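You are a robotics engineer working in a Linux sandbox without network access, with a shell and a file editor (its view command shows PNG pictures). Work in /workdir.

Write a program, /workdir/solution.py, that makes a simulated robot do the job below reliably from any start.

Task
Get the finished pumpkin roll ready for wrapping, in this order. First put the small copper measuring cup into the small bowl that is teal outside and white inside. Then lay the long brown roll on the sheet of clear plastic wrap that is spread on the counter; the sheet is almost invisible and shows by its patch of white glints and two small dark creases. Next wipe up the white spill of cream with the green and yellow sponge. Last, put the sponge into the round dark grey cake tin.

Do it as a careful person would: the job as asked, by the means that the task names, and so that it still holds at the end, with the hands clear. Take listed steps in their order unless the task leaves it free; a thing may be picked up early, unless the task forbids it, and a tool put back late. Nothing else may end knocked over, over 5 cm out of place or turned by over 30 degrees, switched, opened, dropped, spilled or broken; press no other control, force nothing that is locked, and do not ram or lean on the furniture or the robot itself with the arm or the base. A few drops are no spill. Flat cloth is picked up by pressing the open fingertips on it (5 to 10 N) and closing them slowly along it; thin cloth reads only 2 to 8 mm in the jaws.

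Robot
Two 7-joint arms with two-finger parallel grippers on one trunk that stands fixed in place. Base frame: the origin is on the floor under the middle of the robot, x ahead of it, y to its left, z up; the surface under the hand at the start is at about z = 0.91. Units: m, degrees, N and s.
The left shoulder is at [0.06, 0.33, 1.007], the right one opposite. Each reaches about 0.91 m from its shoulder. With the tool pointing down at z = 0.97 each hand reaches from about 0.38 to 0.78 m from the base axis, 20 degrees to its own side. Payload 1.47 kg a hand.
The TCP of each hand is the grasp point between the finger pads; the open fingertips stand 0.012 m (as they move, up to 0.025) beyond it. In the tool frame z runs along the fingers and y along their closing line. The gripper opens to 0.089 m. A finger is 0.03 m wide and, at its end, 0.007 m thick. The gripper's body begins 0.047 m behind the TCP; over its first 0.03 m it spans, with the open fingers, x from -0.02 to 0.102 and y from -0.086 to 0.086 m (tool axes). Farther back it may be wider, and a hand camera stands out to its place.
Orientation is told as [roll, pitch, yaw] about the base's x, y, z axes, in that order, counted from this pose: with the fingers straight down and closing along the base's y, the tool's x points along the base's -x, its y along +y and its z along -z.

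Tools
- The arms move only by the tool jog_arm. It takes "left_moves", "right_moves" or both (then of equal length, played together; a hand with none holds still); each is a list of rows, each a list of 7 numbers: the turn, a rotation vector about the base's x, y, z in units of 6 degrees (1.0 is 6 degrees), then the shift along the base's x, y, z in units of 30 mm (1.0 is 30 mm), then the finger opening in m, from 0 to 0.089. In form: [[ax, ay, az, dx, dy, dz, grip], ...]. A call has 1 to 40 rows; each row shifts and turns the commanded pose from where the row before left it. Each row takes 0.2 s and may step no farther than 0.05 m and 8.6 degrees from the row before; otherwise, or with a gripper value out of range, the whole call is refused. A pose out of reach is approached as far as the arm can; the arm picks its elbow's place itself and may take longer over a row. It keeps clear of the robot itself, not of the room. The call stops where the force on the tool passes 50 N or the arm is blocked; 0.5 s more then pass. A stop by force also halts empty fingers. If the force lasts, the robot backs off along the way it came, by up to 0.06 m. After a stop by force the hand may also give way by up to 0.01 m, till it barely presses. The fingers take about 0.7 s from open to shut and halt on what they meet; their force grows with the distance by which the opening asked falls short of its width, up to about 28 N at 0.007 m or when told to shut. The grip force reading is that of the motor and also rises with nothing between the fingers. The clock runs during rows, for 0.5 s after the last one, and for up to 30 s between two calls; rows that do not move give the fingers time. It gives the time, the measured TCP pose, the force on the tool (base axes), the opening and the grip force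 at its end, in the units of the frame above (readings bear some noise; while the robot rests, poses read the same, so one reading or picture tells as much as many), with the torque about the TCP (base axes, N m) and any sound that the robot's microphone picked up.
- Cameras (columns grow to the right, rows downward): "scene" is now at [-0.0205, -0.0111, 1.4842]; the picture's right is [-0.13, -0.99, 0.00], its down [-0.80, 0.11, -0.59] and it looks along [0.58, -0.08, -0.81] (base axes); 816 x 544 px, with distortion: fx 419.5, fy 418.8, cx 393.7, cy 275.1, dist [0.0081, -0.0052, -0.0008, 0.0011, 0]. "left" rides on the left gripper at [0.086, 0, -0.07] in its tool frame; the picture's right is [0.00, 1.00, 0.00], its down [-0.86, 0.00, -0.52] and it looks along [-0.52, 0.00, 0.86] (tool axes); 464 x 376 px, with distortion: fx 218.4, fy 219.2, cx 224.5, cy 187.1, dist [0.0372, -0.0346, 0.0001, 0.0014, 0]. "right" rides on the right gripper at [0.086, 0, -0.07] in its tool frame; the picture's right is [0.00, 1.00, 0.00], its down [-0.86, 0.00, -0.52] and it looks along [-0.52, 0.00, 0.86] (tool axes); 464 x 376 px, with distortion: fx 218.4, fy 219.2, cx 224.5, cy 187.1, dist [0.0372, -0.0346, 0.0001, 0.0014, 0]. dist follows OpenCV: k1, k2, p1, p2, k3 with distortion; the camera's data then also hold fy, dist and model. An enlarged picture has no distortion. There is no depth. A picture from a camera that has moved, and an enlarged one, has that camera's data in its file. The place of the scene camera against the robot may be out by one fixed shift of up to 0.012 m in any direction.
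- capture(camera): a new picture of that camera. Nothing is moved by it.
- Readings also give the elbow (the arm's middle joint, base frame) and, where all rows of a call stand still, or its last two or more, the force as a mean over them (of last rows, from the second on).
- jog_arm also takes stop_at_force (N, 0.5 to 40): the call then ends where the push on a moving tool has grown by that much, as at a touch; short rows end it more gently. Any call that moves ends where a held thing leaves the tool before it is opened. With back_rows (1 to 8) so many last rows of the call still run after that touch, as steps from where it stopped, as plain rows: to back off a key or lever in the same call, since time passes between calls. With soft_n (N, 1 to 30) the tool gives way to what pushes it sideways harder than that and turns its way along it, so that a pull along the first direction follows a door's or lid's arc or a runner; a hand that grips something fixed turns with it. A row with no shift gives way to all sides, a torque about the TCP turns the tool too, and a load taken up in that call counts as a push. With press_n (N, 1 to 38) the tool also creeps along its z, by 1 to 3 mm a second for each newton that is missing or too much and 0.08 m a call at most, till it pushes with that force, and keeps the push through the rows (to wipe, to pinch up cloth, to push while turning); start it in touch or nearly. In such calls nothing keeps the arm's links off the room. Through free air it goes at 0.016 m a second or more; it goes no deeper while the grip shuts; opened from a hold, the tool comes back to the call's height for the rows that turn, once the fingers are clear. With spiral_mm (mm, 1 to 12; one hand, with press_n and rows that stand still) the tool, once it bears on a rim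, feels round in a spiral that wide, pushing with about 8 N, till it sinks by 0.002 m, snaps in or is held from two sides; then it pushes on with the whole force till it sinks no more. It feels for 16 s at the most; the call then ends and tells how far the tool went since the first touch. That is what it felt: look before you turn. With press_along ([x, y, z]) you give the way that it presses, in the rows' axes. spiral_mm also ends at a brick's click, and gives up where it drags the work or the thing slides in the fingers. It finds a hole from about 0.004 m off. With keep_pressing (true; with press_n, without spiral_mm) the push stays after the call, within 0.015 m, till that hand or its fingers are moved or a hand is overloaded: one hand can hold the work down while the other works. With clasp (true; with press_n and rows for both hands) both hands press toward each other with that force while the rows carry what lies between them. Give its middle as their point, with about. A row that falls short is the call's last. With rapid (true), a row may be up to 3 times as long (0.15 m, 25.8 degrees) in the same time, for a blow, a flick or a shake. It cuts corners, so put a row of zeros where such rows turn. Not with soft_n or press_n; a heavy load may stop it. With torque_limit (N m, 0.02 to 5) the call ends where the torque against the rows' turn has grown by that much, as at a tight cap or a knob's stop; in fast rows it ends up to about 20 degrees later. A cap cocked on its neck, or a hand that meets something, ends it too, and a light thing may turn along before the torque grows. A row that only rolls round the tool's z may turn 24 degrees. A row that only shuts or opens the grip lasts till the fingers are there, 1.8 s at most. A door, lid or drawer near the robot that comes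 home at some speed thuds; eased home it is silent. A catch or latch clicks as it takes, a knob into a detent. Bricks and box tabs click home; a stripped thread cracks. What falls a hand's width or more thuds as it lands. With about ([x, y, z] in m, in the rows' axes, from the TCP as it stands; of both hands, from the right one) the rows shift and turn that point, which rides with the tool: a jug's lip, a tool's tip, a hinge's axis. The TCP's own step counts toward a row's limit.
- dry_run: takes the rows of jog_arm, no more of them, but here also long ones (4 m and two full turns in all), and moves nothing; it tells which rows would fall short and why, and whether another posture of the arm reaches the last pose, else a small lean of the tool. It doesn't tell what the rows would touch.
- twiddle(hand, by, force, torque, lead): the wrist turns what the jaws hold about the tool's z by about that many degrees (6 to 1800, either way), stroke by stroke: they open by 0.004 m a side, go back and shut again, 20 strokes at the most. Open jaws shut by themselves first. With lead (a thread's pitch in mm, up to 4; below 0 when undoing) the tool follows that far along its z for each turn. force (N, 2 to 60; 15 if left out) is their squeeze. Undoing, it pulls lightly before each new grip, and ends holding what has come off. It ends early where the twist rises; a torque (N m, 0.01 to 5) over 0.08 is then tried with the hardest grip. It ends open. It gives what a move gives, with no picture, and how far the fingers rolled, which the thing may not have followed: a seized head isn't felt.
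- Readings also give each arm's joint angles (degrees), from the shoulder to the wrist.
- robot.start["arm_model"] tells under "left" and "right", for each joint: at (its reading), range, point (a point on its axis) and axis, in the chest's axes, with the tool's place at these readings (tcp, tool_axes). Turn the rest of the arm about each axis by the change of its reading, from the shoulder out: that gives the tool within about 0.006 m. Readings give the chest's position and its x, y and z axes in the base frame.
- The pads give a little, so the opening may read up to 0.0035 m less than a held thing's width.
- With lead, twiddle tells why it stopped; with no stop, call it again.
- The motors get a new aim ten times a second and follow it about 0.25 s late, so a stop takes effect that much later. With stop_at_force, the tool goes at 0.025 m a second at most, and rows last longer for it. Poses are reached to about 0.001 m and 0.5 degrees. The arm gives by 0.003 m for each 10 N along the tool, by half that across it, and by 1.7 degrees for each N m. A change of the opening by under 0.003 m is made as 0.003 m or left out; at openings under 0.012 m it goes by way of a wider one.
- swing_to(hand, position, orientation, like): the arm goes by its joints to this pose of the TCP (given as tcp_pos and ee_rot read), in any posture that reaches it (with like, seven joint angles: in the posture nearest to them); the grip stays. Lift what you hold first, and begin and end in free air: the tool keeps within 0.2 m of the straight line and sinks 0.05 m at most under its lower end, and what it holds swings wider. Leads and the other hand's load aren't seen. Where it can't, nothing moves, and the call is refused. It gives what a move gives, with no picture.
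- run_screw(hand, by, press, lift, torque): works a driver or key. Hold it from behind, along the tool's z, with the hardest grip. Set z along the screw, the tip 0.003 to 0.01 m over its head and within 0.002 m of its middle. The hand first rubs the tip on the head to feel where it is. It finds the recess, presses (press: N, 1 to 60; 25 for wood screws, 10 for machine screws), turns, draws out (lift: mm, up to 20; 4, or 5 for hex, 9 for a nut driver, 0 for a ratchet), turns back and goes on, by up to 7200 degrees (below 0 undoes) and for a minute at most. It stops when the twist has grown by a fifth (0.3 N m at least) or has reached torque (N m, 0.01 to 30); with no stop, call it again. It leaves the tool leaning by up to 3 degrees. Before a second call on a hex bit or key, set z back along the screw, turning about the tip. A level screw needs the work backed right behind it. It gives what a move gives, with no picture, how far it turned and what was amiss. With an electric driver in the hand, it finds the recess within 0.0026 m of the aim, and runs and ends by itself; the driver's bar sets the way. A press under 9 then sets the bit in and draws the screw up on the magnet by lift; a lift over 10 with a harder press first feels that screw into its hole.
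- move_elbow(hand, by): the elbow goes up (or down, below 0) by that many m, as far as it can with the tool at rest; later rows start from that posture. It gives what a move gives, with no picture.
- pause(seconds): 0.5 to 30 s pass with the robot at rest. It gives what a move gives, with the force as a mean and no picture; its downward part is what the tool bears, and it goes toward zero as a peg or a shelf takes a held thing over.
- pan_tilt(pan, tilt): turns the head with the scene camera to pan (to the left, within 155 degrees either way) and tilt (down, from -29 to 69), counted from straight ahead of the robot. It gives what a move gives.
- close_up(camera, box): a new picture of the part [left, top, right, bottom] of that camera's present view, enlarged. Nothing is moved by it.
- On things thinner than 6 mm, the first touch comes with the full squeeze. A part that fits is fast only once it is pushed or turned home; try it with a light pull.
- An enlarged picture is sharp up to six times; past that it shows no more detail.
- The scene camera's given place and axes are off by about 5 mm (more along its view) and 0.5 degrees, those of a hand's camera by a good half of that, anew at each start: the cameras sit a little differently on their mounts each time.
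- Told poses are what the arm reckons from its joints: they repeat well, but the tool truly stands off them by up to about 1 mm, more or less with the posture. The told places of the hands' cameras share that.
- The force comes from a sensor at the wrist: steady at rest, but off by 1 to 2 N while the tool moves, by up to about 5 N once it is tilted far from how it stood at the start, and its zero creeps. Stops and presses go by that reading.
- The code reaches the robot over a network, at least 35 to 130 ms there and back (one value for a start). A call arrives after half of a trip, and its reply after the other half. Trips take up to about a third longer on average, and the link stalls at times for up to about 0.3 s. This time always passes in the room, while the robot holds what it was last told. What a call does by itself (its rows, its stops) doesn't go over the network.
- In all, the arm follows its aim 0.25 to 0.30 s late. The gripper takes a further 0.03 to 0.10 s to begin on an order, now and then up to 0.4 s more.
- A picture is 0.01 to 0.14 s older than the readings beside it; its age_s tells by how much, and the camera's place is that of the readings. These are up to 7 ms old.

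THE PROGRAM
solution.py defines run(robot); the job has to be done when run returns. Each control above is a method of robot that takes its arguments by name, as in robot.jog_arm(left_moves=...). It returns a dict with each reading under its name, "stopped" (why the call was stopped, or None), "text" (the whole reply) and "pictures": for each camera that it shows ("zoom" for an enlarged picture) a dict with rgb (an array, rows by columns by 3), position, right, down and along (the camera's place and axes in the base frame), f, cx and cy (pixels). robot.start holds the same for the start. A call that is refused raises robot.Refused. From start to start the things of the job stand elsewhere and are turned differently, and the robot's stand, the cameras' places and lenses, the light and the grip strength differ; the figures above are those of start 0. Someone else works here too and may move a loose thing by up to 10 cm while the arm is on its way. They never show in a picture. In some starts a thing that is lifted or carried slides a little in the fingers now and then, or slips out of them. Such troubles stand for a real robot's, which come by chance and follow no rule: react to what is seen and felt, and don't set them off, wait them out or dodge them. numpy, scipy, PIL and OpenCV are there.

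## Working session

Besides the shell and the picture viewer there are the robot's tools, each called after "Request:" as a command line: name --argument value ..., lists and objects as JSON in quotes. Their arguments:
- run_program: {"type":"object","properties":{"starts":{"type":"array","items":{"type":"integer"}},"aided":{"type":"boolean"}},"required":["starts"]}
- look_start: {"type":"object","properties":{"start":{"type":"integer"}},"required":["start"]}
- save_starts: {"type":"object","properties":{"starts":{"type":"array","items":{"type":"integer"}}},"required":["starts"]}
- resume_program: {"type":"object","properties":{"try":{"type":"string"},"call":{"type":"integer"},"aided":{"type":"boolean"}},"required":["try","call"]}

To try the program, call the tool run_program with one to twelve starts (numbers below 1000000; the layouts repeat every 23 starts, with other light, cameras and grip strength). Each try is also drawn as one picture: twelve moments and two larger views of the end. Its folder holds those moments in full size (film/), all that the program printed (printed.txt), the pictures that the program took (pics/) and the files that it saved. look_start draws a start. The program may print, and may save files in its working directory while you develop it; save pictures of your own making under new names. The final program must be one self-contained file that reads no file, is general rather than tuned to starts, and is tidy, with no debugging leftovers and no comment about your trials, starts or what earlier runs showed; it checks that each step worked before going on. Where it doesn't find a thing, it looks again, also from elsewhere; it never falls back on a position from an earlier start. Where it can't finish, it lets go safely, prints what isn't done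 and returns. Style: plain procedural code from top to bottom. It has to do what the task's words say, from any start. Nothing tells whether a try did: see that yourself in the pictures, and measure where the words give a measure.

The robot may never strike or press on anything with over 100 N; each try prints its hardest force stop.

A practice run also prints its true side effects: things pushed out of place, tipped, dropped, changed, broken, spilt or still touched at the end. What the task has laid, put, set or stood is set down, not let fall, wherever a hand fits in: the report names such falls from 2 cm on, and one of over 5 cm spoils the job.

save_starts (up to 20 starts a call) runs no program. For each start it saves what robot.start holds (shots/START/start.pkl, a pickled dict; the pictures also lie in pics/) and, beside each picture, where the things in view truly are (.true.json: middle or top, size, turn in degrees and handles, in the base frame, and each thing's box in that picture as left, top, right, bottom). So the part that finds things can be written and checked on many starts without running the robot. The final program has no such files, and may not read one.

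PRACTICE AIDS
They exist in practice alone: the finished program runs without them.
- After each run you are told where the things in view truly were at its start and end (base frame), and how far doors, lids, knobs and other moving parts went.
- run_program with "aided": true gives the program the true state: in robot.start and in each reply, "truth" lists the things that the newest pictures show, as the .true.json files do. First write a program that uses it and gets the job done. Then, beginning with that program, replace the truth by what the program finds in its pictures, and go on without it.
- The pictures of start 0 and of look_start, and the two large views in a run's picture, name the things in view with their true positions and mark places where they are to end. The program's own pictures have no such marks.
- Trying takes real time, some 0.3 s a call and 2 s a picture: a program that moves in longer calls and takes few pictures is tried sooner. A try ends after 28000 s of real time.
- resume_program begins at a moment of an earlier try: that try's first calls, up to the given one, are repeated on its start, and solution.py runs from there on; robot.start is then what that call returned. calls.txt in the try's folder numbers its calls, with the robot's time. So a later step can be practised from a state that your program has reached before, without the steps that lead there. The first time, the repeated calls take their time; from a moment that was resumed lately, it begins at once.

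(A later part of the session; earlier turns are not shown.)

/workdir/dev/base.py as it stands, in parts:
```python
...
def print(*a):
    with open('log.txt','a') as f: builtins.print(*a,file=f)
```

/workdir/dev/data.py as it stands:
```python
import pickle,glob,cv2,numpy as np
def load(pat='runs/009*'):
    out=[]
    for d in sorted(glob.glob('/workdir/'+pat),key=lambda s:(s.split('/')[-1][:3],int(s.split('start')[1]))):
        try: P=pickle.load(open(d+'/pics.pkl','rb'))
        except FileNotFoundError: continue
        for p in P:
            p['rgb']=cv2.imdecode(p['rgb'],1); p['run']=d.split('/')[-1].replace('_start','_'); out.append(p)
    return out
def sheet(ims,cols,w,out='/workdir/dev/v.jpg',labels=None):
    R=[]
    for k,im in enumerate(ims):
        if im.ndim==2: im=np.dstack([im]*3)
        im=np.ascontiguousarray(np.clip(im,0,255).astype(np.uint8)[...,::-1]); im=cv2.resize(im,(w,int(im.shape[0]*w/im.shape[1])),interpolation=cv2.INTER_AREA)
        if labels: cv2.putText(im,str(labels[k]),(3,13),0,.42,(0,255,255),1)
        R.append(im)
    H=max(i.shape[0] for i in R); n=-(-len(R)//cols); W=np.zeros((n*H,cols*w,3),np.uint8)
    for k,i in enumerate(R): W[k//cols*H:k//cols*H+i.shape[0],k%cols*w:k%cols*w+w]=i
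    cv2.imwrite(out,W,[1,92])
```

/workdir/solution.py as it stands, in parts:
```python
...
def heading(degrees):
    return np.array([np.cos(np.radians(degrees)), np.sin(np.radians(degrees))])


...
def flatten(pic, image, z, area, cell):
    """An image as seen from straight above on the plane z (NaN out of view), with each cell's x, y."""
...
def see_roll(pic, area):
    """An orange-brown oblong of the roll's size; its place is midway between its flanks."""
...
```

View /workdir/runs/014_start10/film.png

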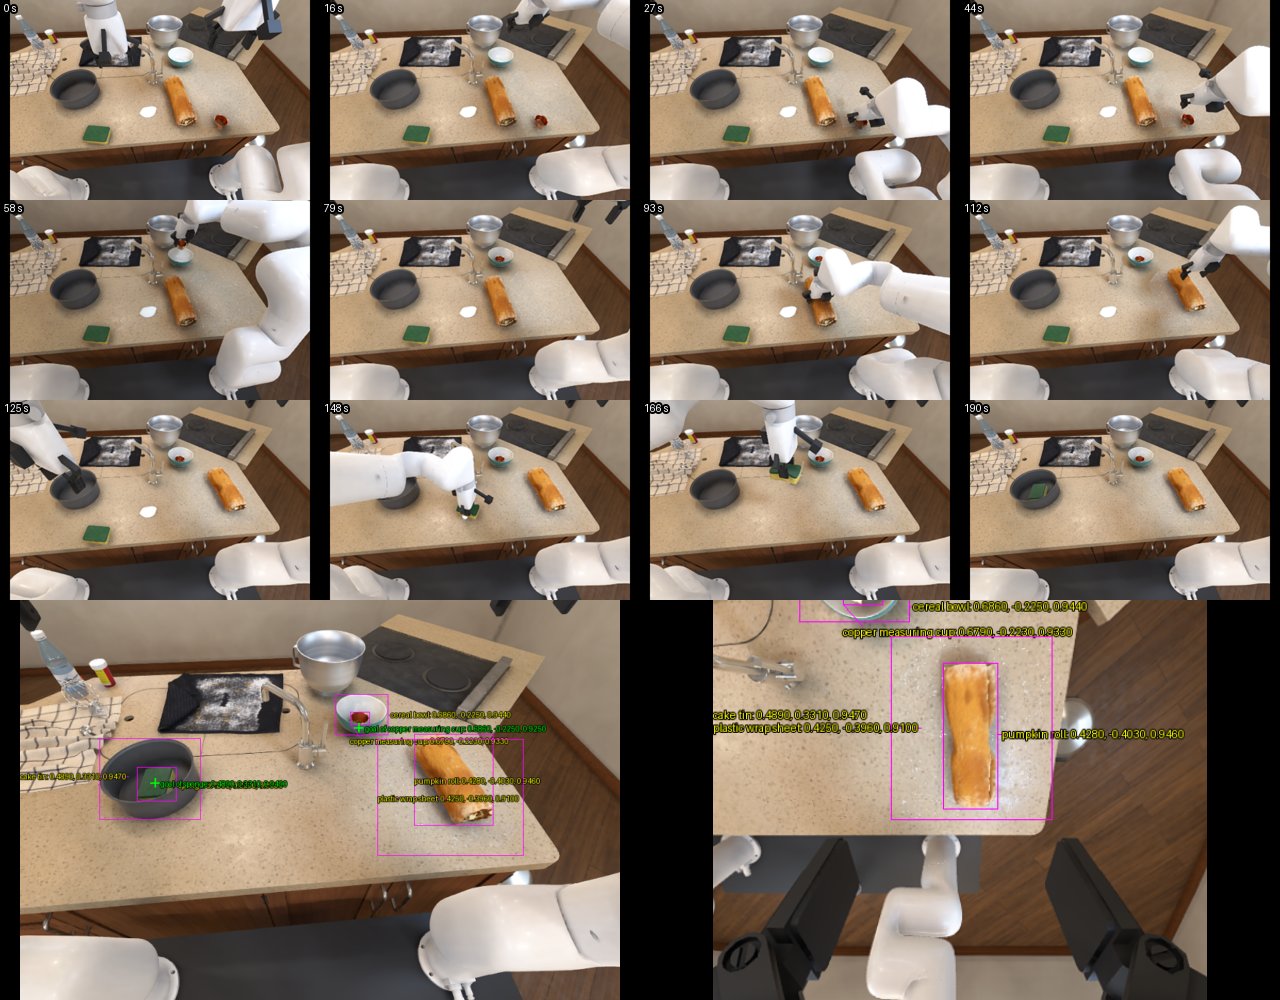

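```bash
cd /workdir/dev; cat > t6.py <<'E'
from ev import *
P=[p for p in load('runs/014*') if not p['zoom'] and 'roll' in p['ctx']]
ims=[];lab=[]
for run in dict.fromkeys(p['run'] for p in P):
    Q=[p for p in P if p['run']==run and p['tag']=='find']
    for p in (Q[0],Q[-1]):
        t=[t for k,t in p['all'].items() if 'roll' in k][0]
        r=V.see_roll(p,V.COUNTER)
        o=r['points']-r['xy']; a=o@V.heading(r['yaw']); c=o@V.heading(r['yaw']+90)
        print(run,[round(np.ptp(c[abs(a-s)<.005])*1e3) for s in np.arange(-.1,.101,.02)],t)
        f,_=V.flatten(p,p['rgb'].astype(np.float32),V.ROLL_TOP-.02,(r['xy'][0]-.15,r['xy'][0]+.15,r['xy'][1]-.08,r['xy'][1]+.08),.001)
        ims.append(np.nan_to_num(f)[::-1,::-1]); lab.append(run)
sheet(ims,12,160,labels=lab)
E
python t6.py; ls ../runs/00[3-7]*/ | head -40; cat ../runs/005_start0/solution.py | head -80
```

```text
014_2 [72, 79, 79, 80, 78, 75, 75, 74, 79, 81, 78] {'name': 'pumpkin roll', 'centre': [0.38, -0.161, 0.946], 'corners': [[0.507, -0.19, 0.947], [0.497, -0.11, 0.933], [0.253, -0.131, 0.953], [0.261, -0.213, 0.945]], 'top_z': 0.991}
014_2 [66, 76, 77, 78, 72, 64, 69, 73, 78, 77, 74] {'name': 'pumpkin roll', 'centre': [0.413, -0.388, 0.945], 'corners': [[0.537, -0.417, 0.94], [0.528, -0.338, 0.93], [0.287, -0.361, 0.951], [0.298, -0.442, 0.95]], 'top_z': 0.992}
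014_5 [66, 76, 77, 79, 76, 75, 73, 73, 78, 78, 74] {'name': 'pumpkin roll', 'centre': [0.43, -0.511, 0.946], 'corners': [[0.557, -0.54, 0.947], [0.547, -0.46, 0.933], [0.303, -0.481, 0.953], [0.311, -0.563, 0.945]], 'top_z': 0.991}
014_5 [74, 79, 79, 80, 69, 70, 75, 81, 81, 80, 74] {'name': 'pumpkin roll', 'centre': [0.474, -0.74, 0.946], 'corners': [[0.598, -0.77, 0.941], [0.592, -0.694, 0.962], [0.349, -0.71, 0.949], [0.358, -0.791, 0.951]], 'top_z': 0.993}
014_10 [72, 78, 81, 82, 80, 77, 75, 75, 79, 81, 79] {'name': 'pumpkin roll', 'centre': [0.38, -0.161, 0.946], 'corners': [[0.507, -0.19, 0.947], [0.497, -0.11, 0.933], [0.253, -0.131, 0.953], [0.261, -0.213, 0.945]], 'top_z': 0.991}
014_10 [70, 76, 77, 78, 72, 62, 65, 75, 79, 79, 74] {'name': 'pumpkin roll', 'centre': [0.428, -0.403, 0.946], 'corners': [[0.551, -0.433, 0.943], [0.546, -0.357, 0.963], [0.303, -0.373, 0.947], [0.311, -0.453, 0.949]], 'top_z': 0.993}
014_14 [70, 76, 77, 79, 76, 75, 74, 73, 78, 78, 74] {'name': 'pumpkin roll', 'centre': [0.38, -0.161, 0.946], 'corners': [[0.507, -0.19, 0.947], [0.497, -0.11, 0.933], [0.253, -0.131, 0.953], [0.261, -0.213, 0.945]], 'top_z': 0.991}
014_14 [64, 74, 75, 76, 70, 63, 67, 74, 78, 75, 68] {'name': 'pumpkin roll', 'centre': [0.43, -0.402, 0.945], 'corners': [[0.555, -0.432, 0.942], [0.545, -0.353, 0.93], [0.305, -0.374, 0.95], [0.314, -0.454, 0.95]], 'top_z': 0.992}
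014_15 [73, 78, 79, 80, 78, 77, 75, 76, 81, 81, 78] {'name': 'pumpkin roll', 'centre': [0.38, -0.161, 0.946], 'corners': [[0.507, -0.19, 0.947], [0.497, -0.11, 0.933], [0.253, -0.131, 0.953], [0.261, -0.213, 0.945]], 'top_z': 0.991}
014_15 [68, 76, 76, 77, 72, 64, 68, 73, 78, 78, 74] {'name': 'pumpkin roll', 'centre': [0.43, -0.381, 0.946], 'corners': [[0.554, -0.411, 0.941], [0.548, -0.335, 0.962], [0.305, -0.352, 0.949], [0.314, -0.433, 0.951]], 'top_z': 0.993}
014_17 [68, 78, 77, 79, 75, 75, 75, 75, 78, 79, 76] {'name': 'pumpkin roll', 'centre': [0.38, -0.561, 0.946], 'corners': [[0.507, -0.59, 0.947], [0.497, -0.511, 0.933], [0.253, -0.531, 0.953], [0.261, -0.613, 0.945]], 'top_z': 0.991}
014_17 [78, 81, 81, 81, 67, 71, 77, 83, 85, 84, 77] {'name': 'pumpkin roll', 'centre': [0.484, -0.786, 0.946], 'corners': [[0.608, -0.814, 0.941], [0.602, -0.738, 0.962], [0.359, -0.757, 0.948], [0.368, -0.838, 0.951]], 'top_z': 0.993}
../runs/003_start0/:
calls.txt
film
film.png
pics
printed.txt
solution.py

../runs/004_start0/:
calls.txt
film
film.png
pics
printed.txt
solution.py

../runs/005_start0/:
calls.txt
film
film.png
pics
printed.txt
solution.py

../runs/006_start0/:
calls.txt
film
film.png
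pics
printed.txt
solution.py

../runs/006_start1/:
calls.txt
film
film.png
pics
printed.txt
solution.py

import numpy as np, cv2, pickle, json
from scipy.spatial.transform import Rotation as Rot
R0=np.diag([-1.,1,-1])
S={}
def upd(r):
    for k,v in r.items():
        if k not in('pictures','text'): S[k]=v
    return r
def pose(h):
    return np.array(S[h+'_tcp_pos']), Rot.from_euler('xyz',S[h+'_ee_rot'],degrees=True).as_matrix()@R0
def ori(yaw=0,pitch=0,roll=0):
    return Rot.from_euler('xyz',[roll,pitch,yaw],degrees=True).as_matrix()@R0
G={'left':.089,'right':.089}
def rows(h,p,R,g=None,step=.04,n=None):
    p0,Rr=pose(h)
    if g is not None: G[h]=g
    rv=np.degrees(Rot.from_matrix(R@Rr.T).as_rotvec()); d=np.array(p)-p0
    if n is None: n=max(1,int(np.ceil(max(np.linalg.norm(d)/step,np.linalg.norm(rv)/8))))
    return [[float(v) for v in list(rv/6/n)+list(d/.03/n)+[G[h]]]]*n
def go(robot,h,p,R,g=None,step=.04,n=None,**kw):
    r=upd(robot.jog_arm(**{h+'_moves':rows(h,p,R,g,step,n)},**kw))
    return r
def show(tag,h,r):
    print(tag,'t',r['time'],r[h+'_tcp_pos'],r[h+'_ee_rot'],'F',r[h+'_wrist_force'],'T',r[h+'_wrist_torque'],'w',r[h+'_grip_width'],r[h+'_grasp_force'],r['stopped'])
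def tr(robot,n):
    t=[t for t in robot.capture(camera='scene')['truth'] if n in t['name']]
    print('   ',[(x['centre'],x.get('corners'),x.get('top_z')) for x in t])
def run(robot):
    upd(robot.start)
    h='right'
    r=go(robot,'left',[.3,.4,1.25],ori(20))
    r=go(robot,h,[.38,-.2,1.15],ori(0),g=.089)
    c=np.array([.38,-.161,0]); R=ori(4.8)
    r=go(robot,h,c+[0,0,1.01],R)
    r=go(robot,h,c+[0,0,.93],R,step=.004,stop_at_force=2); show('down',h,r); robot.capture(camera=h)
    z0=max(pose(h)[0][2]+.002,.94)
    for g in (.070,.066,.062,.058):
        r=go(robot,h,c+[0,0,z0],R,g=g,n=4); show('g %g'%g,h,r); 
        r=go(robot,h,c+[0,0,z0+.03],R,step=.005); show('up',h,r); r=upd(robot.pause(seconds=3)); show('   ',h,r); tr(robot,'roll')
        r=go(robot,h,c+[0,0,z0],R,step=.005); show('dn',h,r)
        r=go(robot,h,c+[0,0,z0],R,g=.089,n=4); tr(robot,'roll')
    r=go(robot,h,c+[0,0,1.2],R,step=.02); show('up',h,r);robot.capture(camera=h)
    r=go(robot,h,[.3,-.4,1.25],ori(0))
    h='left'
    c=np.array([.264,.113,0]); R=ori(82)
    r=go(robot,h,c+[0,0,1.1],R); robot.capture(camera=h)
    r=go(robot,h,c+[0,0,.944],R,step=.02); show('down',h,r)
    for g in (.06,.056,.052,.048):
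        r=go(robot,h,c+[0,0,.944],R,g=g,n=3); show('g %g'%g,h,r)
    robot.capture(camera=h)
    r=go(robot,h,c+[0,0,1.05],R,step=.02); show('up',h,r); robot.capture(camera=h); tr(robot,'sponge')
    c=np.array([.345,-.02,0]); R=ori(90)
    r=go(robot,h,c+[0,.075,1.0],R); robot.capture(camera=h)
    r=go(robot,h,c+[0,.075,.93],R,step=.003,stop_at_force=3); show('touch',h,r)
    z=pose(h)[0][2]
    for k in range(3):
        r=go(robot,h,c+[0,-.06*(-1)**k,pose(h)[0][2]],R,step=.012,press_n=5); show('wipe',h,r); tr(robot,'sponge')
    r=go(robot,h,pose(h)[0]+[0,0,.15],R); show('up',h,r); robot.capture(camera=h)
    r=go(robot,h,[.444,.269+.02,1.1],R); robot.capture(camera=h);robot.capture(camera='scene')
    r=go(robot,h,[.444,.269+.02,.98],R)
    r=go(robot,h,[.444,.269+.02,.93],R,step=.003,stop_at_force=2); show('set',h,r); robot.capture(camera=h)
    r=go(robot,h,pose(h)[0],R,g=.075,n=3)
    r=go(robot,h,pose(h)[0]+[0,0,.2],R); show('up',h,r); robot.capture(camera=h)
```

View /workdir/dev/v.jpg

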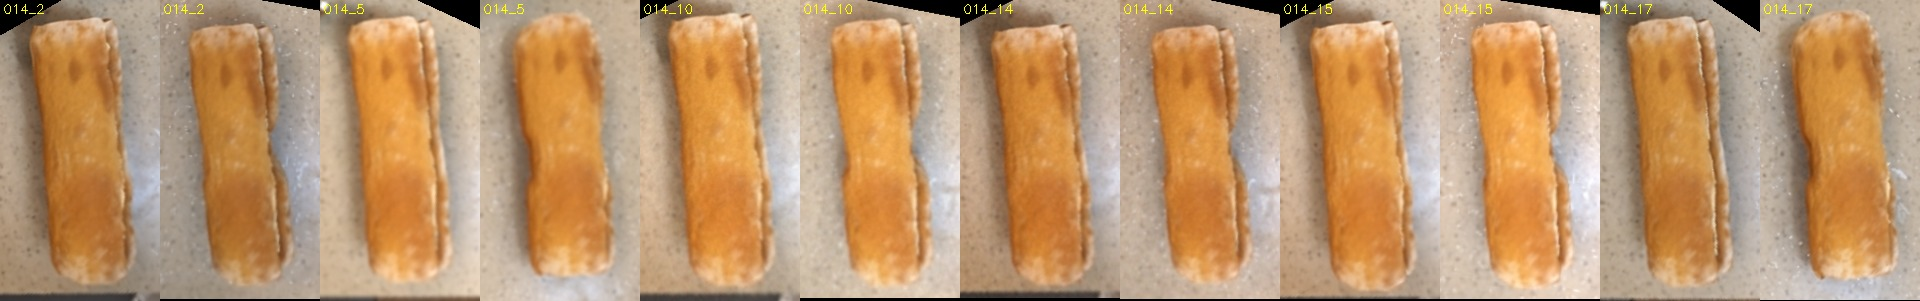

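```bash
cd /workdir/runs; for d in 004_start0 005_start0 006_start0 006_start1 007_start0 007_start1; do echo "--- $d"; cut -c1-170 $d/printed.txt | head -32; done; sed -n '/^def run/,$p' 006_start0/solution.py; sed -n '/^def run/,$p' 007_start0/solution.py
```

```text
--- 004_start0
above t 8.1 [0.3497, 0.0691, 0.9449] [-0.1, -0.3, 0.1] F [0.1, -0.2, 0.2] T [0.03, 0.01, 0.01] w 0.0887 0.0 None
touch 0.089 t 11.3 [0.3497, 0.0688, 0.9221] [0.0, -0.3, 0.1] F [0.1, 0.1, 0.6] T [0.0, 0.02, 0.0] w 0.0887 0.0 stopped in row 13 (left hand): the force on the tool change
rest t 12.3 [0.3497, 0.0688, 0.9221] [-0.1, -0.3, 0.1] F [0.2, 0.1, 0.2] T [-0.01, 0.04, 0.01] w 0.0887 0.0 None
above t 16.0 [0.3502, 0.0701, 0.9454] [0.2, 0.0, 0.1] F [-0.3, -0.3, 0.2] T [0.05, -0.04, 0.01] w 0.0749 0.2 None
touch 0.075 t 18.7 [0.3501, 0.0699, 0.9271] [0.2, 0.0, 0.1] F [0.1, -0.3, 0.6] T [0.04, 0.01, 0.0] w 0.0749 0.1 stopped in row 11 (left hand): the force on the tool chang
rest t 19.8 [0.3501, 0.07, 0.9271] [0.1, 0.0, 0.1] F [0.1, 0.2, -0.2] T [-0.02, 0.02, 0.0] w 0.0749 0.0 None
above t 23.4 [0.3496, 0.0705, 0.9449] [0.0, 0.2, 0.1] F [0.7, -0.5, -0.2] T [0.07, 0.11, 0.0] w 0.06 0.0 None
touch 0.06 t 25.8 [0.3494, 0.0706, 0.9305] [0.0, 0.1, 0.1] F [0.2, 0.1, 0.6] T [0.03, 0.02, 0.01] w 0.06 0.2 stopped in row 9 (left hand): the force on the tool changed b
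rest t 26.8 [0.3494, 0.0706, 0.9306] [-0.1, 0.1, 0.1] F [0.2, 0.5, 0.4] T [-0.04, 0.02, 0.01] w 0.06 0.1 None
above t 30.4 [0.3503, 0.0702, 0.9448] [0.1, 0.1, 0.1] F [-0.3, 0.4, -0.3] T [-0.06, -0.05, 0.01] w 0.0448 0.0 None
touch 0.045 t 32.6 [0.35, 0.0702, 0.9332] [0.1, 0.0, 0.0] F [0.0, -0.1, 0.7] T [0.01, -0.04, 0.0] w 0.0448 0.1 stopped in row 8 (left hand): the force on the tool changed
rest t 33.7 [0.3499, 0.0701, 0.9332] [0.1, 0.0, 0.1] F [-0.1, 0.2, 0.4] T [-0.01, -0.02, 0.0] w 0.0448 0.1 None
hover t 41.4 [0.5202, -0.4577, 1.0494] [0.1, 0.1, -0.2] F [0.0, -0.5, -0.2] T [0.06, -0.01, 0.0] w 0.08 0.1 None
down t 42.7 [0.5187, -0.456, 0.9403] [0.0, -0.2, 0.3] F [0.1, 0.2, 0.1] T [-0.03, 0.02, 0.0] w 0.08 0.1 None
shut t 44.1 [0.5205, -0.4578, 0.9406] [0.0, 0.0, -0.1] F [0.1, -1.4, 0.3] T [0.01, 0.04, -0.01] w 0.0557 25.0 None
up t 45.5 [0.5201, -0.4563, 1.0802] [0.1, 0.0, -0.1] F [0.2, -0.5, -0.5] T [0.04, 0.03, 0.0] w 0.0553 24.8 None
over t 47.6 [0.6804, -0.2718, 1.0802] [-0.1, 0.0, -0.3] F [0.1, -0.5, -0.4] T [0.04, 0.0, -0.01] w 0.0553 25.4 None
in t 48.8 [0.6796, -0.2685, 0.9706] [0.1, -0.2, 0.4] F [-0.3, 0.1, -0.4] T [-0.02, -0.04, 0.0] w 0.0553 25.2 None
set t 52.1 [0.68, -0.2696, 0.9484] [0.2, -0.1, 0.4] F [0.0, -0.2, 0.4] T [0.02, 0.01, 0.0] w 0.0553 24.6 stopped in row 13 (right hand): the force on the tool changed by 
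[{'name': 'copper measuring cup', 'centre': [0.679, -0.27, 0.934], 'size': [0.074, 0.056, 0.03], 'yaw': -179.0, 'tilt': 4, 'foot_top_z': [0.917, 0.951]}, {'name': 'cereal
open t 53.5 [0.6802, -0.2695, 0.9484] [-0.3, 0.5, -0.1] F [0.0, -0.2, 0.1] T [0.03, 0.0, 0.0] w 0.064 0.0 None
up t 55.2 [0.6796, -0.2698, 1.1002] [-0.1, -0.1, -0.1] F [0.0, -0.2, -0.4] T [0.02, 0.0, 0.0] w 0.064 0.0 None
hover t 59.0 [0.3795, -0.1613, 1.0505] [-0.1, 0.3, 4.9] F [0.1, -0.1, 0.2] T [0.02, 0.0, -0.01] w 0.0887 0.0 None
down t 63.7 [0.3799, -0.1609, 0.95] [0.0, -0.2, 4.9] F [0.1, -0.2, 0.1] T [0.03, 0.01, 0.0] w 0.0887 0.0 None
g 0.084 t 64.9 [0.3799, -0.1609, 0.9502] [-0.1, -0.2, 4.9] F [0.1, -0.6, 0.4] T [0.01, 0.02, 0.01] w 0.084 0.5 None
[{'name': 'pumpkin roll', 'centre': [0.38, -0.161, 0.946], 'corners': [[0.507, -0.19, 0.947], [0.497, -0.11, 0.933], [0.253, -0.131, 0.953], [0.261, -0.213, 0.946]], 'top
g 0.08 t 66.2 [0.3802, -0.1605, 0.9507] [-0.1, -0.2, 4.4] F [-0.1, -0.4, 1.2] T [-0.02, -0.01, 0.01] w 0.0788 2.2 None
[{'name': 'pumpkin roll', 'centre': [0.38, -0.161, 0.945], 'corners': [[0.507, -0.19, 0.947], [0.497, -0.111, 0.933], [0.253, -0.131, 0.952], [0.261, -0.212, 0.946]], 'to
g 0.077 t 67.4 [0.3802, -0.1607, 0.9504] [0.3, 0.1, 4.9] F [0.0, -0.6, 2.0] T [0.01, -0.01, -0.01] w 0.0768 2.7 None
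[{'name': 'pumpkin roll', 'centre': [0.38, -0.161, 0.945], 'corners': [[0.507, -0.19, 0.947], [0.497, -0.11, 0.933], [0.253, -0.131, 0.953], [0.261, -0.213, 0.945]], 'top
g 0.074 t 68.7 [0.3802, -0.1608, 0.951] [0.3, 0.1, 4.9] F [0.0, -0.5, 2.0] T [0.01, 0.0, 0.0] w 0.0739 3.5 None
[{'name': 'pumpkin roll', 'centre': [0.38, -0.161, 0.945], 'corners': [[0.507, -0.19, 0.947], [0.497, -0.11, 0.933], [0.253, -0.131, 0.953], [0.261, -0.213, 0.945]], 'top
--- 005_start0
down t 10.0 [0.3799, -0.1606, 0.9415] [0.0, -0.2, 5.0] F [-0.1, 0.0, 1.6] T [-0.01, 0.01, -0.01] w 0.0887 0.1 stopped in row 19 (right hand): the force on the tool change
g 0.07 t 12.0 [0.3801, -0.1616, 0.9441] [0.0, -0.2, 4.5] F [-0.1, -0.1, 1.9] T [0.02, 0.0, 0.01] w 0.0709 5.5 None
up t 13.8 [0.3793, -0.1606, 0.9729] [-0.1, -0.1, 5.0] F [0.0, 0.1, -7.2] T [-0.02, -0.03, 0.0] w 0.0699 1.9 None
    t 17.3 [0.3795, -0.1605, 0.9731] [-0.1, -0.1, 5.0] F [0.0, 0.0, -6.3] T [-0.01, -0.02, 0.0] w 0.0695 1.1 None
    [([0.38, -0.161, 0.954], [[0.505, -0.19, 0.943], [0.5, -0.113, 0.964], [0.253, -0.131, 0.95], [0.262, -0.213, 0.95]], 1.008)]
dn t 19.2 [0.3811, -0.1604, 0.9481] [0.1, 0.3, 5.0] F [-0.3, -0.5, 4.6] T [0.03, 0.01, 0.0] w 0.0709 5.1 None
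    [([0.38, -0.161, 0.945], [[0.507, -0.19, 0.946], [0.497, -0.11, 0.933], [0.254, -0.131, 0.951], [0.262, -0.212, 0.953]], 0.99)]
g 0.066 t 22.6 [0.3799, -0.1609, 0.9431] [0.2, -0.2, 4.8] F [-0.1, 0.0, 2.4] T [0.06, 0.01, -0.01] w 0.0673 5.9 None
up t 24.6 [0.3797, -0.1614, 0.9718] [-0.3, 0.6, 4.8] F [-0.3, -0.2, -7.7] T [0.04, -0.05, -0.01] w 0.0663 2.4 None
    t 28.1 [0.3797, -0.1614, 0.9719] [-0.3, 0.6, 4.8] F [-0.2, 0.0, -6.8] T [0.01, -0.04, -0.01] w 0.0663 2.2 None
    [([0.381, -0.162, 0.956], [[0.505, -0.191, 0.942], [0.501, -0.115, 0.964], [0.255, -0.133, 0.95], [0.263, -0.214, 0.95]], 1.011)]
dn t 30.0 [0.3807, -0.1602, 0.9467] [0.1, -0.1, 4.8] F [-0.2, -0.4, 2.3] T [-0.01, 0.0, -0.01] w 0.0673 4.4 None
    [([0.381, -0.162, 0.945], [[0.508, -0.19, 0.946], [0.497, -0.111, 0.933], [0.255, -0.132, 0.951], [0.263, -0.213, 0.952]], 0.99)]
g 0.062 t 34.0 [0.3802, -0.1606, 0.9434] [0.0, -0.4, 4.8] F [-0.1, -0.1, 2.7] T [0.01, 0.07, 0.0] w 0.064 7.4 None
up t 36.0 [0.38, -0.1623, 0.9726] [0.0, 0.2, 4.9] F [-0.1, -0.1, -8.3] T [0.02, -0.01, 0.0] w 0.0629 3.5 None
    t 39.6 [0.3802, -0.1621, 0.973] [0.0, 0.2, 4.9] F [0.1, 0.0, -7.2] T [0.0, 0.0, 0.0] w 0.0629 4.0 None
    [([0.383, -0.163, 0.957], [[0.507, -0.192, 0.942], [0.503, -0.116, 0.964], [0.257, -0.134, 0.951], [0.265, -0.215, 0.95]], 1.012)]
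dn t 41.5 [0.3807, -0.1599, 0.9469] [0.0, 0.1, 4.9] F [-0.1, -0.3, 2.4] T [-0.03, 0.01, 0.0] w 0.0636 5.5 None
    [([0.382, -0.162, 0.945], [[0.509, -0.191, 0.946], [0.499, -0.111, 0.933], [0.256, -0.133, 0.951], [0.265, -0.214, 0.953]], 0.99)]
g 0.058 t 45.7 [0.3796, -0.1611, 0.9437] [0.3, -0.3, 4.9] F [0.3, 0.4, 2.7] T [-0.01, 0.02, 0.0] w 0.06 6.7 None
up t 47.5 [0.3807, -0.1608, 0.9724] [-0.3, -0.1, 4.9] F [0.2, 0.2, -7.3] T [-0.01, 0.01, 0.0] w 0.0593 5.1 None
    t 51.1 [0.3798, -0.1608, 0.9728] [-0.3, -0.1, 4.9] F [0.1, 0.1, -7.3] T [0.01, -0.01, -0.01] w 0.0593 4.3 None
    [([0.383, -0.162, 0.958], [[0.507, -0.191, 0.942], [0.503, -0.115, 0.964], [0.257, -0.133, 0.952], [0.266, -0.214, 0.95]], 1.013)]
dn t 52.9 [0.3804, -0.1607, 0.9466] [0.0, 0.0, 4.6] F [-0.4, 0.0, 2.4] T [0.01, -0.02, 0.0] w 0.06 6.4 None
    [([0.383, -0.162, 0.945], [[0.509, -0.19, 0.946], [0.499, -0.111, 0.933], [0.256, -0.132, 0.952], [0.265, -0.213, 0.953]], 0.99)]
up t 58.4 [0.3794, -0.1614, 1.1988] [0.6, -0.1, 5.1] F [0.3, 0.2, -0.1] T [-0.02, 0.04, -0.01] w 0.0883 0.0 None
down t 65.1 [0.2645, 0.1126, 0.945] [-0.2, 0.0, 81.8] F [0.1, 0.0, 0.0] T [0.01, 0.02, 0.01] w 0.0887 0.0 None
g 0.06 t 66.3 [0.2637, 0.1127, 0.9451] [-0.2, 0.0, 82.3] F [0.7, -0.2, 2.1] T [0.06, -0.01, 0.0] w 0.0608 2.3 None
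g 0.056 t 68.0 [0.2643, 0.1129, 0.9444] [0.0, 0.1, 82.2] F [0.3, -0.1, 4.5] T [0.03, 0.02, 0.0] w 0.0572 4.2 None
g 0.052 t 69.7 [0.2643, 0.113, 0.9447] [0.1, 0.0, 81.8] F [0.4, -0.4, 4.6] T [0.01, 0.08, 0.01] w 0.0532 5.6 None
g 0.048 t 71.4 [0.2637, 0.1125, 0.9442] [0.1, 0.2, 81.8] F [1.0, 0.2, 6.1] T [0.06, 0.02, 0.0] w 0.0496 7.1 None
up t 73.2 [0.2644, 0.1138, 1.0478] [0.3, -0.3, 82.0] F [0.3, 0.1, -0.1] T [-0.01, 0.04, 0.0] w 0.0488 5.1 None
--- 006_start0
down t 9.6 [0.3804, -0.161, 0.9441] [0.1, -0.4, 5.0] F [0.0, 0.0, 0.4] T [0.0, -0.01, 0.01] w 0.0887 0.0 None
g 0.068 t 11.5 [0.3798, -0.1607, 0.9461] [0.2, 0.1, 4.9] F [0.6, -0.4, 2.6] T [0.01, -0.01, 0.0] w 0.0695 5.4 None
up t 13.1 [0.3798, -0.1613, 0.9737] [0.1, 0.2, 4.5] F [-0.3, -0.1, -7.3] T [0.03, -0.05, 0.0] w 0.0684 2.6 None
    [([0.38, -0.162, 0.956], [0.944, 0.965, 0.951, 0.951], 1.009)]
up t 14.7 [0.3803, -0.1614, 1.0025] [0.0, -0.2, 4.7] F [-0.1, 0.0, -0.2] T [0.0, -0.03, 0.0] w 0.0676 0.0 stopped in row 6 (right hand): the held thing left the tool; the
    [([0.38, -0.159, 0.946], [0.946, 0.932, 0.951, 0.954], 0.992)]
up t 16.6 [0.3802, -0.1602, 1.0348] [-0.1, -0.1, 4.8] F [-0.1, -0.2, -0.4] T [0.03, -0.02, 0.0] w 0.0676 0.1 None
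    [([0.38, -0.159, 0.946], [0.946, 0.932, 0.951, 0.954], 0.992)]
    t 21.2 [0.3803, -0.1604, 1.0347] [-0.1, -0.1, 4.7] F [-0.1, 0.0, -0.1] T [0.0, -0.01, -0.01] w 0.0676 0.0 None
    [([0.38, -0.159, 0.946], [0.946, 0.932, 0.951, 0.954], 0.992)]
    t 25.9 [0.3803, -0.1604, 1.0347] [-0.1, -0.1, 4.7] F [0.1, -0.2, 0.0] T [0.04, 0.01, -0.01] w 0.0676 0.0 None
    [([0.38, -0.159, 0.946], [0.946, 0.932, 0.951, 0.954], 0.992)]
over t 29.9 [0.4241, -0.3963, 1.0348] [0.3, 0.4, -5.0] F [-0.2, 0.0, -0.2] T [0.0, -0.03, 0.0] w 0.0676 0.1 None
    [([0.38, -0.159, 0.946], [0.946, 0.932, 0.951, 0.954], 0.992)]
dn t 32.4 [0.4256, -0.3959, 0.9852] [0.1, -0.1, -5.0] F [-0.1, -0.1, -0.4] T [0.01, -0.01, 0.0] w 0.0676 0.1 None
dn t 33.6 [0.4246, -0.3958, 0.9704] [-0.4, -0.1, -5.0] F [0.1, -0.2, 0.0] T [0.03, 0.01, 0.0] w 0.0676 0.0 None
dn t 34.6 [0.4254, -0.3959, 0.9602] [0.2, -0.1, -5.0] F [0.0, -0.4, -0.3] T [0.05, -0.01, 0.0] w 0.0676 0.2 None
dn t 35.6 [0.4248, -0.3961, 0.9499] [0.1, -0.1, -5.0] F [-0.1, 0.0, 0.1] T [-0.01, -0.01, 0.0] w 0.0676 0.1 None
open t 37.3 [0.4248, -0.396, 0.95] [0.1, -0.1, -5.0] F [0.0, 0.1, -0.1] T [-0.02, 0.01, 0.0] w 0.0883 0.0 None
up t 40.5 [0.3949, -0.3962, 1.1995] [-0.1, 0.3, -5.0] F [0.0, -0.1, -0.5] T [0.01, -0.01, -0.01] w 0.0883 0.0 None
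--- 006_start1
down t 9.6 [0.3793, -0.1615, 0.9423] [0.1, -0.1, 4.8] F [0.1, 0.0, 1.2] T [0.0, 0.03, 0.02] w 0.0887 0.0 None
g 0.064 t 11.4 [0.3805, -0.1608, 0.9449] [0.1, 0.2, 4.9] F [-0.8, 0.1, 2.8] T [-0.02, 0.02, 0.01] w 0.0655 7.1 None
up t 13.0 [0.3798, -0.1614, 0.972] [0.1, 0.2, 4.6] F [0.3, -0.2, -7.1] T [0.04, 0.03, -0.02] w 0.064 3.2 None
    [([0.381, -0.162, 0.956], [0.944, 0.965, 0.951, 0.952], 1.01)]
up t 14.8 [0.3794, -0.1601, 1.0038] [0.0, 0.1, 4.9] F [0.1, 0.1, -7.8] T [-0.02, 0.01, -0.01] w 0.064 2.3 None
    [([0.38, -0.161, 0.981], [0.956, 0.977, 0.978, 0.978], 1.038)]
up t 16.5 [0.38, -0.1611, 1.0332] [0.0, -0.3, 4.9] F [-0.1, 0.0, -7.9] T [0.01, -0.03, 0.0] w 0.064 2.2 None
    [([0.38, -0.162, 1.008], [0.98, 1.002, 1.008, 1.007], 1.066)]
    t 21.1 [0.38, -0.1612, 1.033] [0.0, -0.3, 4.9] F [-0.3, -0.2, -8.0] T [0.03, -0.04, -0.01] w 0.064 2.3 None
    [([0.38, -0.163, 1.007], [0.977, 0.998, 1.007, 1.006], 1.066)]
    t 25.7 [0.38, -0.1612, 1.033] [0.0, -0.3, 4.9] F [-0.3, -0.1, -7.9] T [0.02, -0.04, -0.01] w 0.0635 2.4 None
    [([0.38, -0.163, 1.007], [0.976, 0.997, 1.008, 1.007], 1.066)]
over t 27.2 [0.3899, -0.2139, 1.0325] [-0.3, -0.2, 2.6] F [0.2, -0.2, 0.2] T [0.02, 0.03, 0.0] w 0.0628 0.0 stopped in row 4 (right hand): the held thing left the tool; t
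    [([0.367, -0.184, 0.946], [0.947, 0.933, 0.952, 0.954], 0.992)]
dn t 34.2 [0.4255, -0.3962, 0.9849] [0.2, 0.2, -5.0] F [0.0, 0.1, 0.1] T [-0.03, -0.02, -0.01] w 0.0633 0.0 None
dn t 35.4 [0.4242, -0.3957, 0.968] [-0.3, 0.2, -5.1] F [-0.1, 0.1, 0.4] T [-0.01, -0.01, 0.0] w 0.0628 0.1 None
dn t 36.4 [0.425, -0.3964, 0.9587] [0.2, -0.4, -5.1] F [-0.2, 0.1, -0.2] T [-0.02, -0.02, -0.01] w 0.0628 0.0 None
dn t 37.4 [0.4254, -0.3954, 0.9476] [0.1, 0.1, -5.1] F [-0.2, 0.1, 0.0] T [-0.01, -0.02, 0.0] w 0.0628 0.1 None
open t 39.2 [0.4254, -0.3955, 0.9477] [-0.4, 0.0, -4.5] F [-0.1, 0.1, 0.2] T [-0.01, -0.02, 0.01] w 0.0887 0.1 None
up t 42.4 [0.3949, -0.3957, 1.2007] [-0.1, -0.2, -5.0] F [-0.4, 0.0, -0.3] T [0.0, -0.06, 0.01] w 0.0887 0.1 None
--- 007_start0
--- 007_start1
def run(robot):
    upd(robot.start)
    h='right'
    k=int(round(robot.start['head pan, tilt'][0]*10))
    g,pitch={-77:(.068,0),22:(.064,0),-125:(.066,-12),-17:(.060,0)}[k]
    r=go(robot,'left',[.3,.4,1.25],ori(20))
    r=go(robot,h,[.38,-.2,1.15],ori(0),g=.089)
    c=np.array([.38,-.161,0]); R=ori(4.8,-pitch)
    r=go(robot,h,c+[0,0,1.01],R)
    r=go(robot,h,c+[0,0,.943 if pitch==0 else .93],R,step=.004,stop_at_force=2); show('down',h,r); 
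    z0=pose(h)[0][2]+.001
    r=go(robot,h,c+[0,0,z0],R,g=g,n=4); show('g %g'%g,h,r); 
    for dz in (.03,.06,.09):
        r=go(robot,h,c+[0,0,z0+dz],R,step=.006); show('up',h,r); tr(robot,'roll')
    for i in range(2):
        r=upd(robot.pause(seconds=4)); show('   ',h,r); tr(robot,'roll')
    robot.close_up(camera='scene',box=[330,130,630,330]); robot.capture(camera=h)
    c=np.array([.425,-.396,0]); R=ori(-5,-pitch)
    r=go(robot,h,c+[0,0,z0+.09],R,step=.015); show('over',h,r); tr(robot,'roll')
    for dz in (.04,.025,.015,.005):
        r=go(robot,h,c+[0,0,z0+dz],R,step=.006); show('dn',h,r)
    r=go(robot,h,pose(h)[0],R,g=.089,n=4); show('open',h,r)
    r=go(robot,h,c+[-.03,0,1.2],R,step=.02); show('up',h,r);robot.close_up(camera=h,box=[100,30,350,230])
def run(robot):
    upd(robot.start)
    h='right'
    k=int(round(robot.start['head pan, tilt'][0]*10))
    g,g2={-77:(.055,.055),22:(.05,.05),-17:(.064,.052),-123:(.035,.035)}[k]
    r=go(robot,'left',[.3,.4,1.25],ori(20))
    r=go(robot,h,[.38,-.2,1.15],ori(0),g=.089)
    c=np.array([.38,-.161,0]); R=ori(4.8)
    r=go(robot,h,c+[0,0,1.01],R)
    r=go(robot,h,c+[0,0,.944],R,step=.004,stop_at_force=2); 
    z0=pose(h)[0][2]+.001
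    r=go(robot,h,c+[0,0,z0],R,g=g,n=5); show('g %g'%g,h,r); 
    r=go(robot,h,c+[0,0,z0+.02],R,step=.006); show('up',h,r)
    r=go(robot,h,c+[0,0,z0+.02],R,g=g2,n=3); show('g %g'%g2,h,r); 
    for dz in (.06,):
        r=go(robot,h,c+[0,0,z0+dz],R,step=.006); show('up',h,r); tr(robot,'roll')
    for i in range(1):
        r=upd(robot.pause(seconds=4)); show('   ',h,r); tr(robot,'roll')
    c=np.array([.425,-.396,0]); R=ori(-5)
    r=go(robot,h,c+[0,0,z0+.06],R,step=.015); show('over',h,r); tr(robot,'roll')
    for dz in (.025,.015,.01):
        r=go(robot,h,c+[0,0,z0+dz],R,step=.006); show('dn',h,r)
    r=go(robot,h,pose(h)[0],R,g=.089,n=4); show('open',h,r)
    r=go(robot,h,c+[-.03,0,1.2],R,step=.02); robot.close_up(camera=h,box=[100,30,350,230])
```

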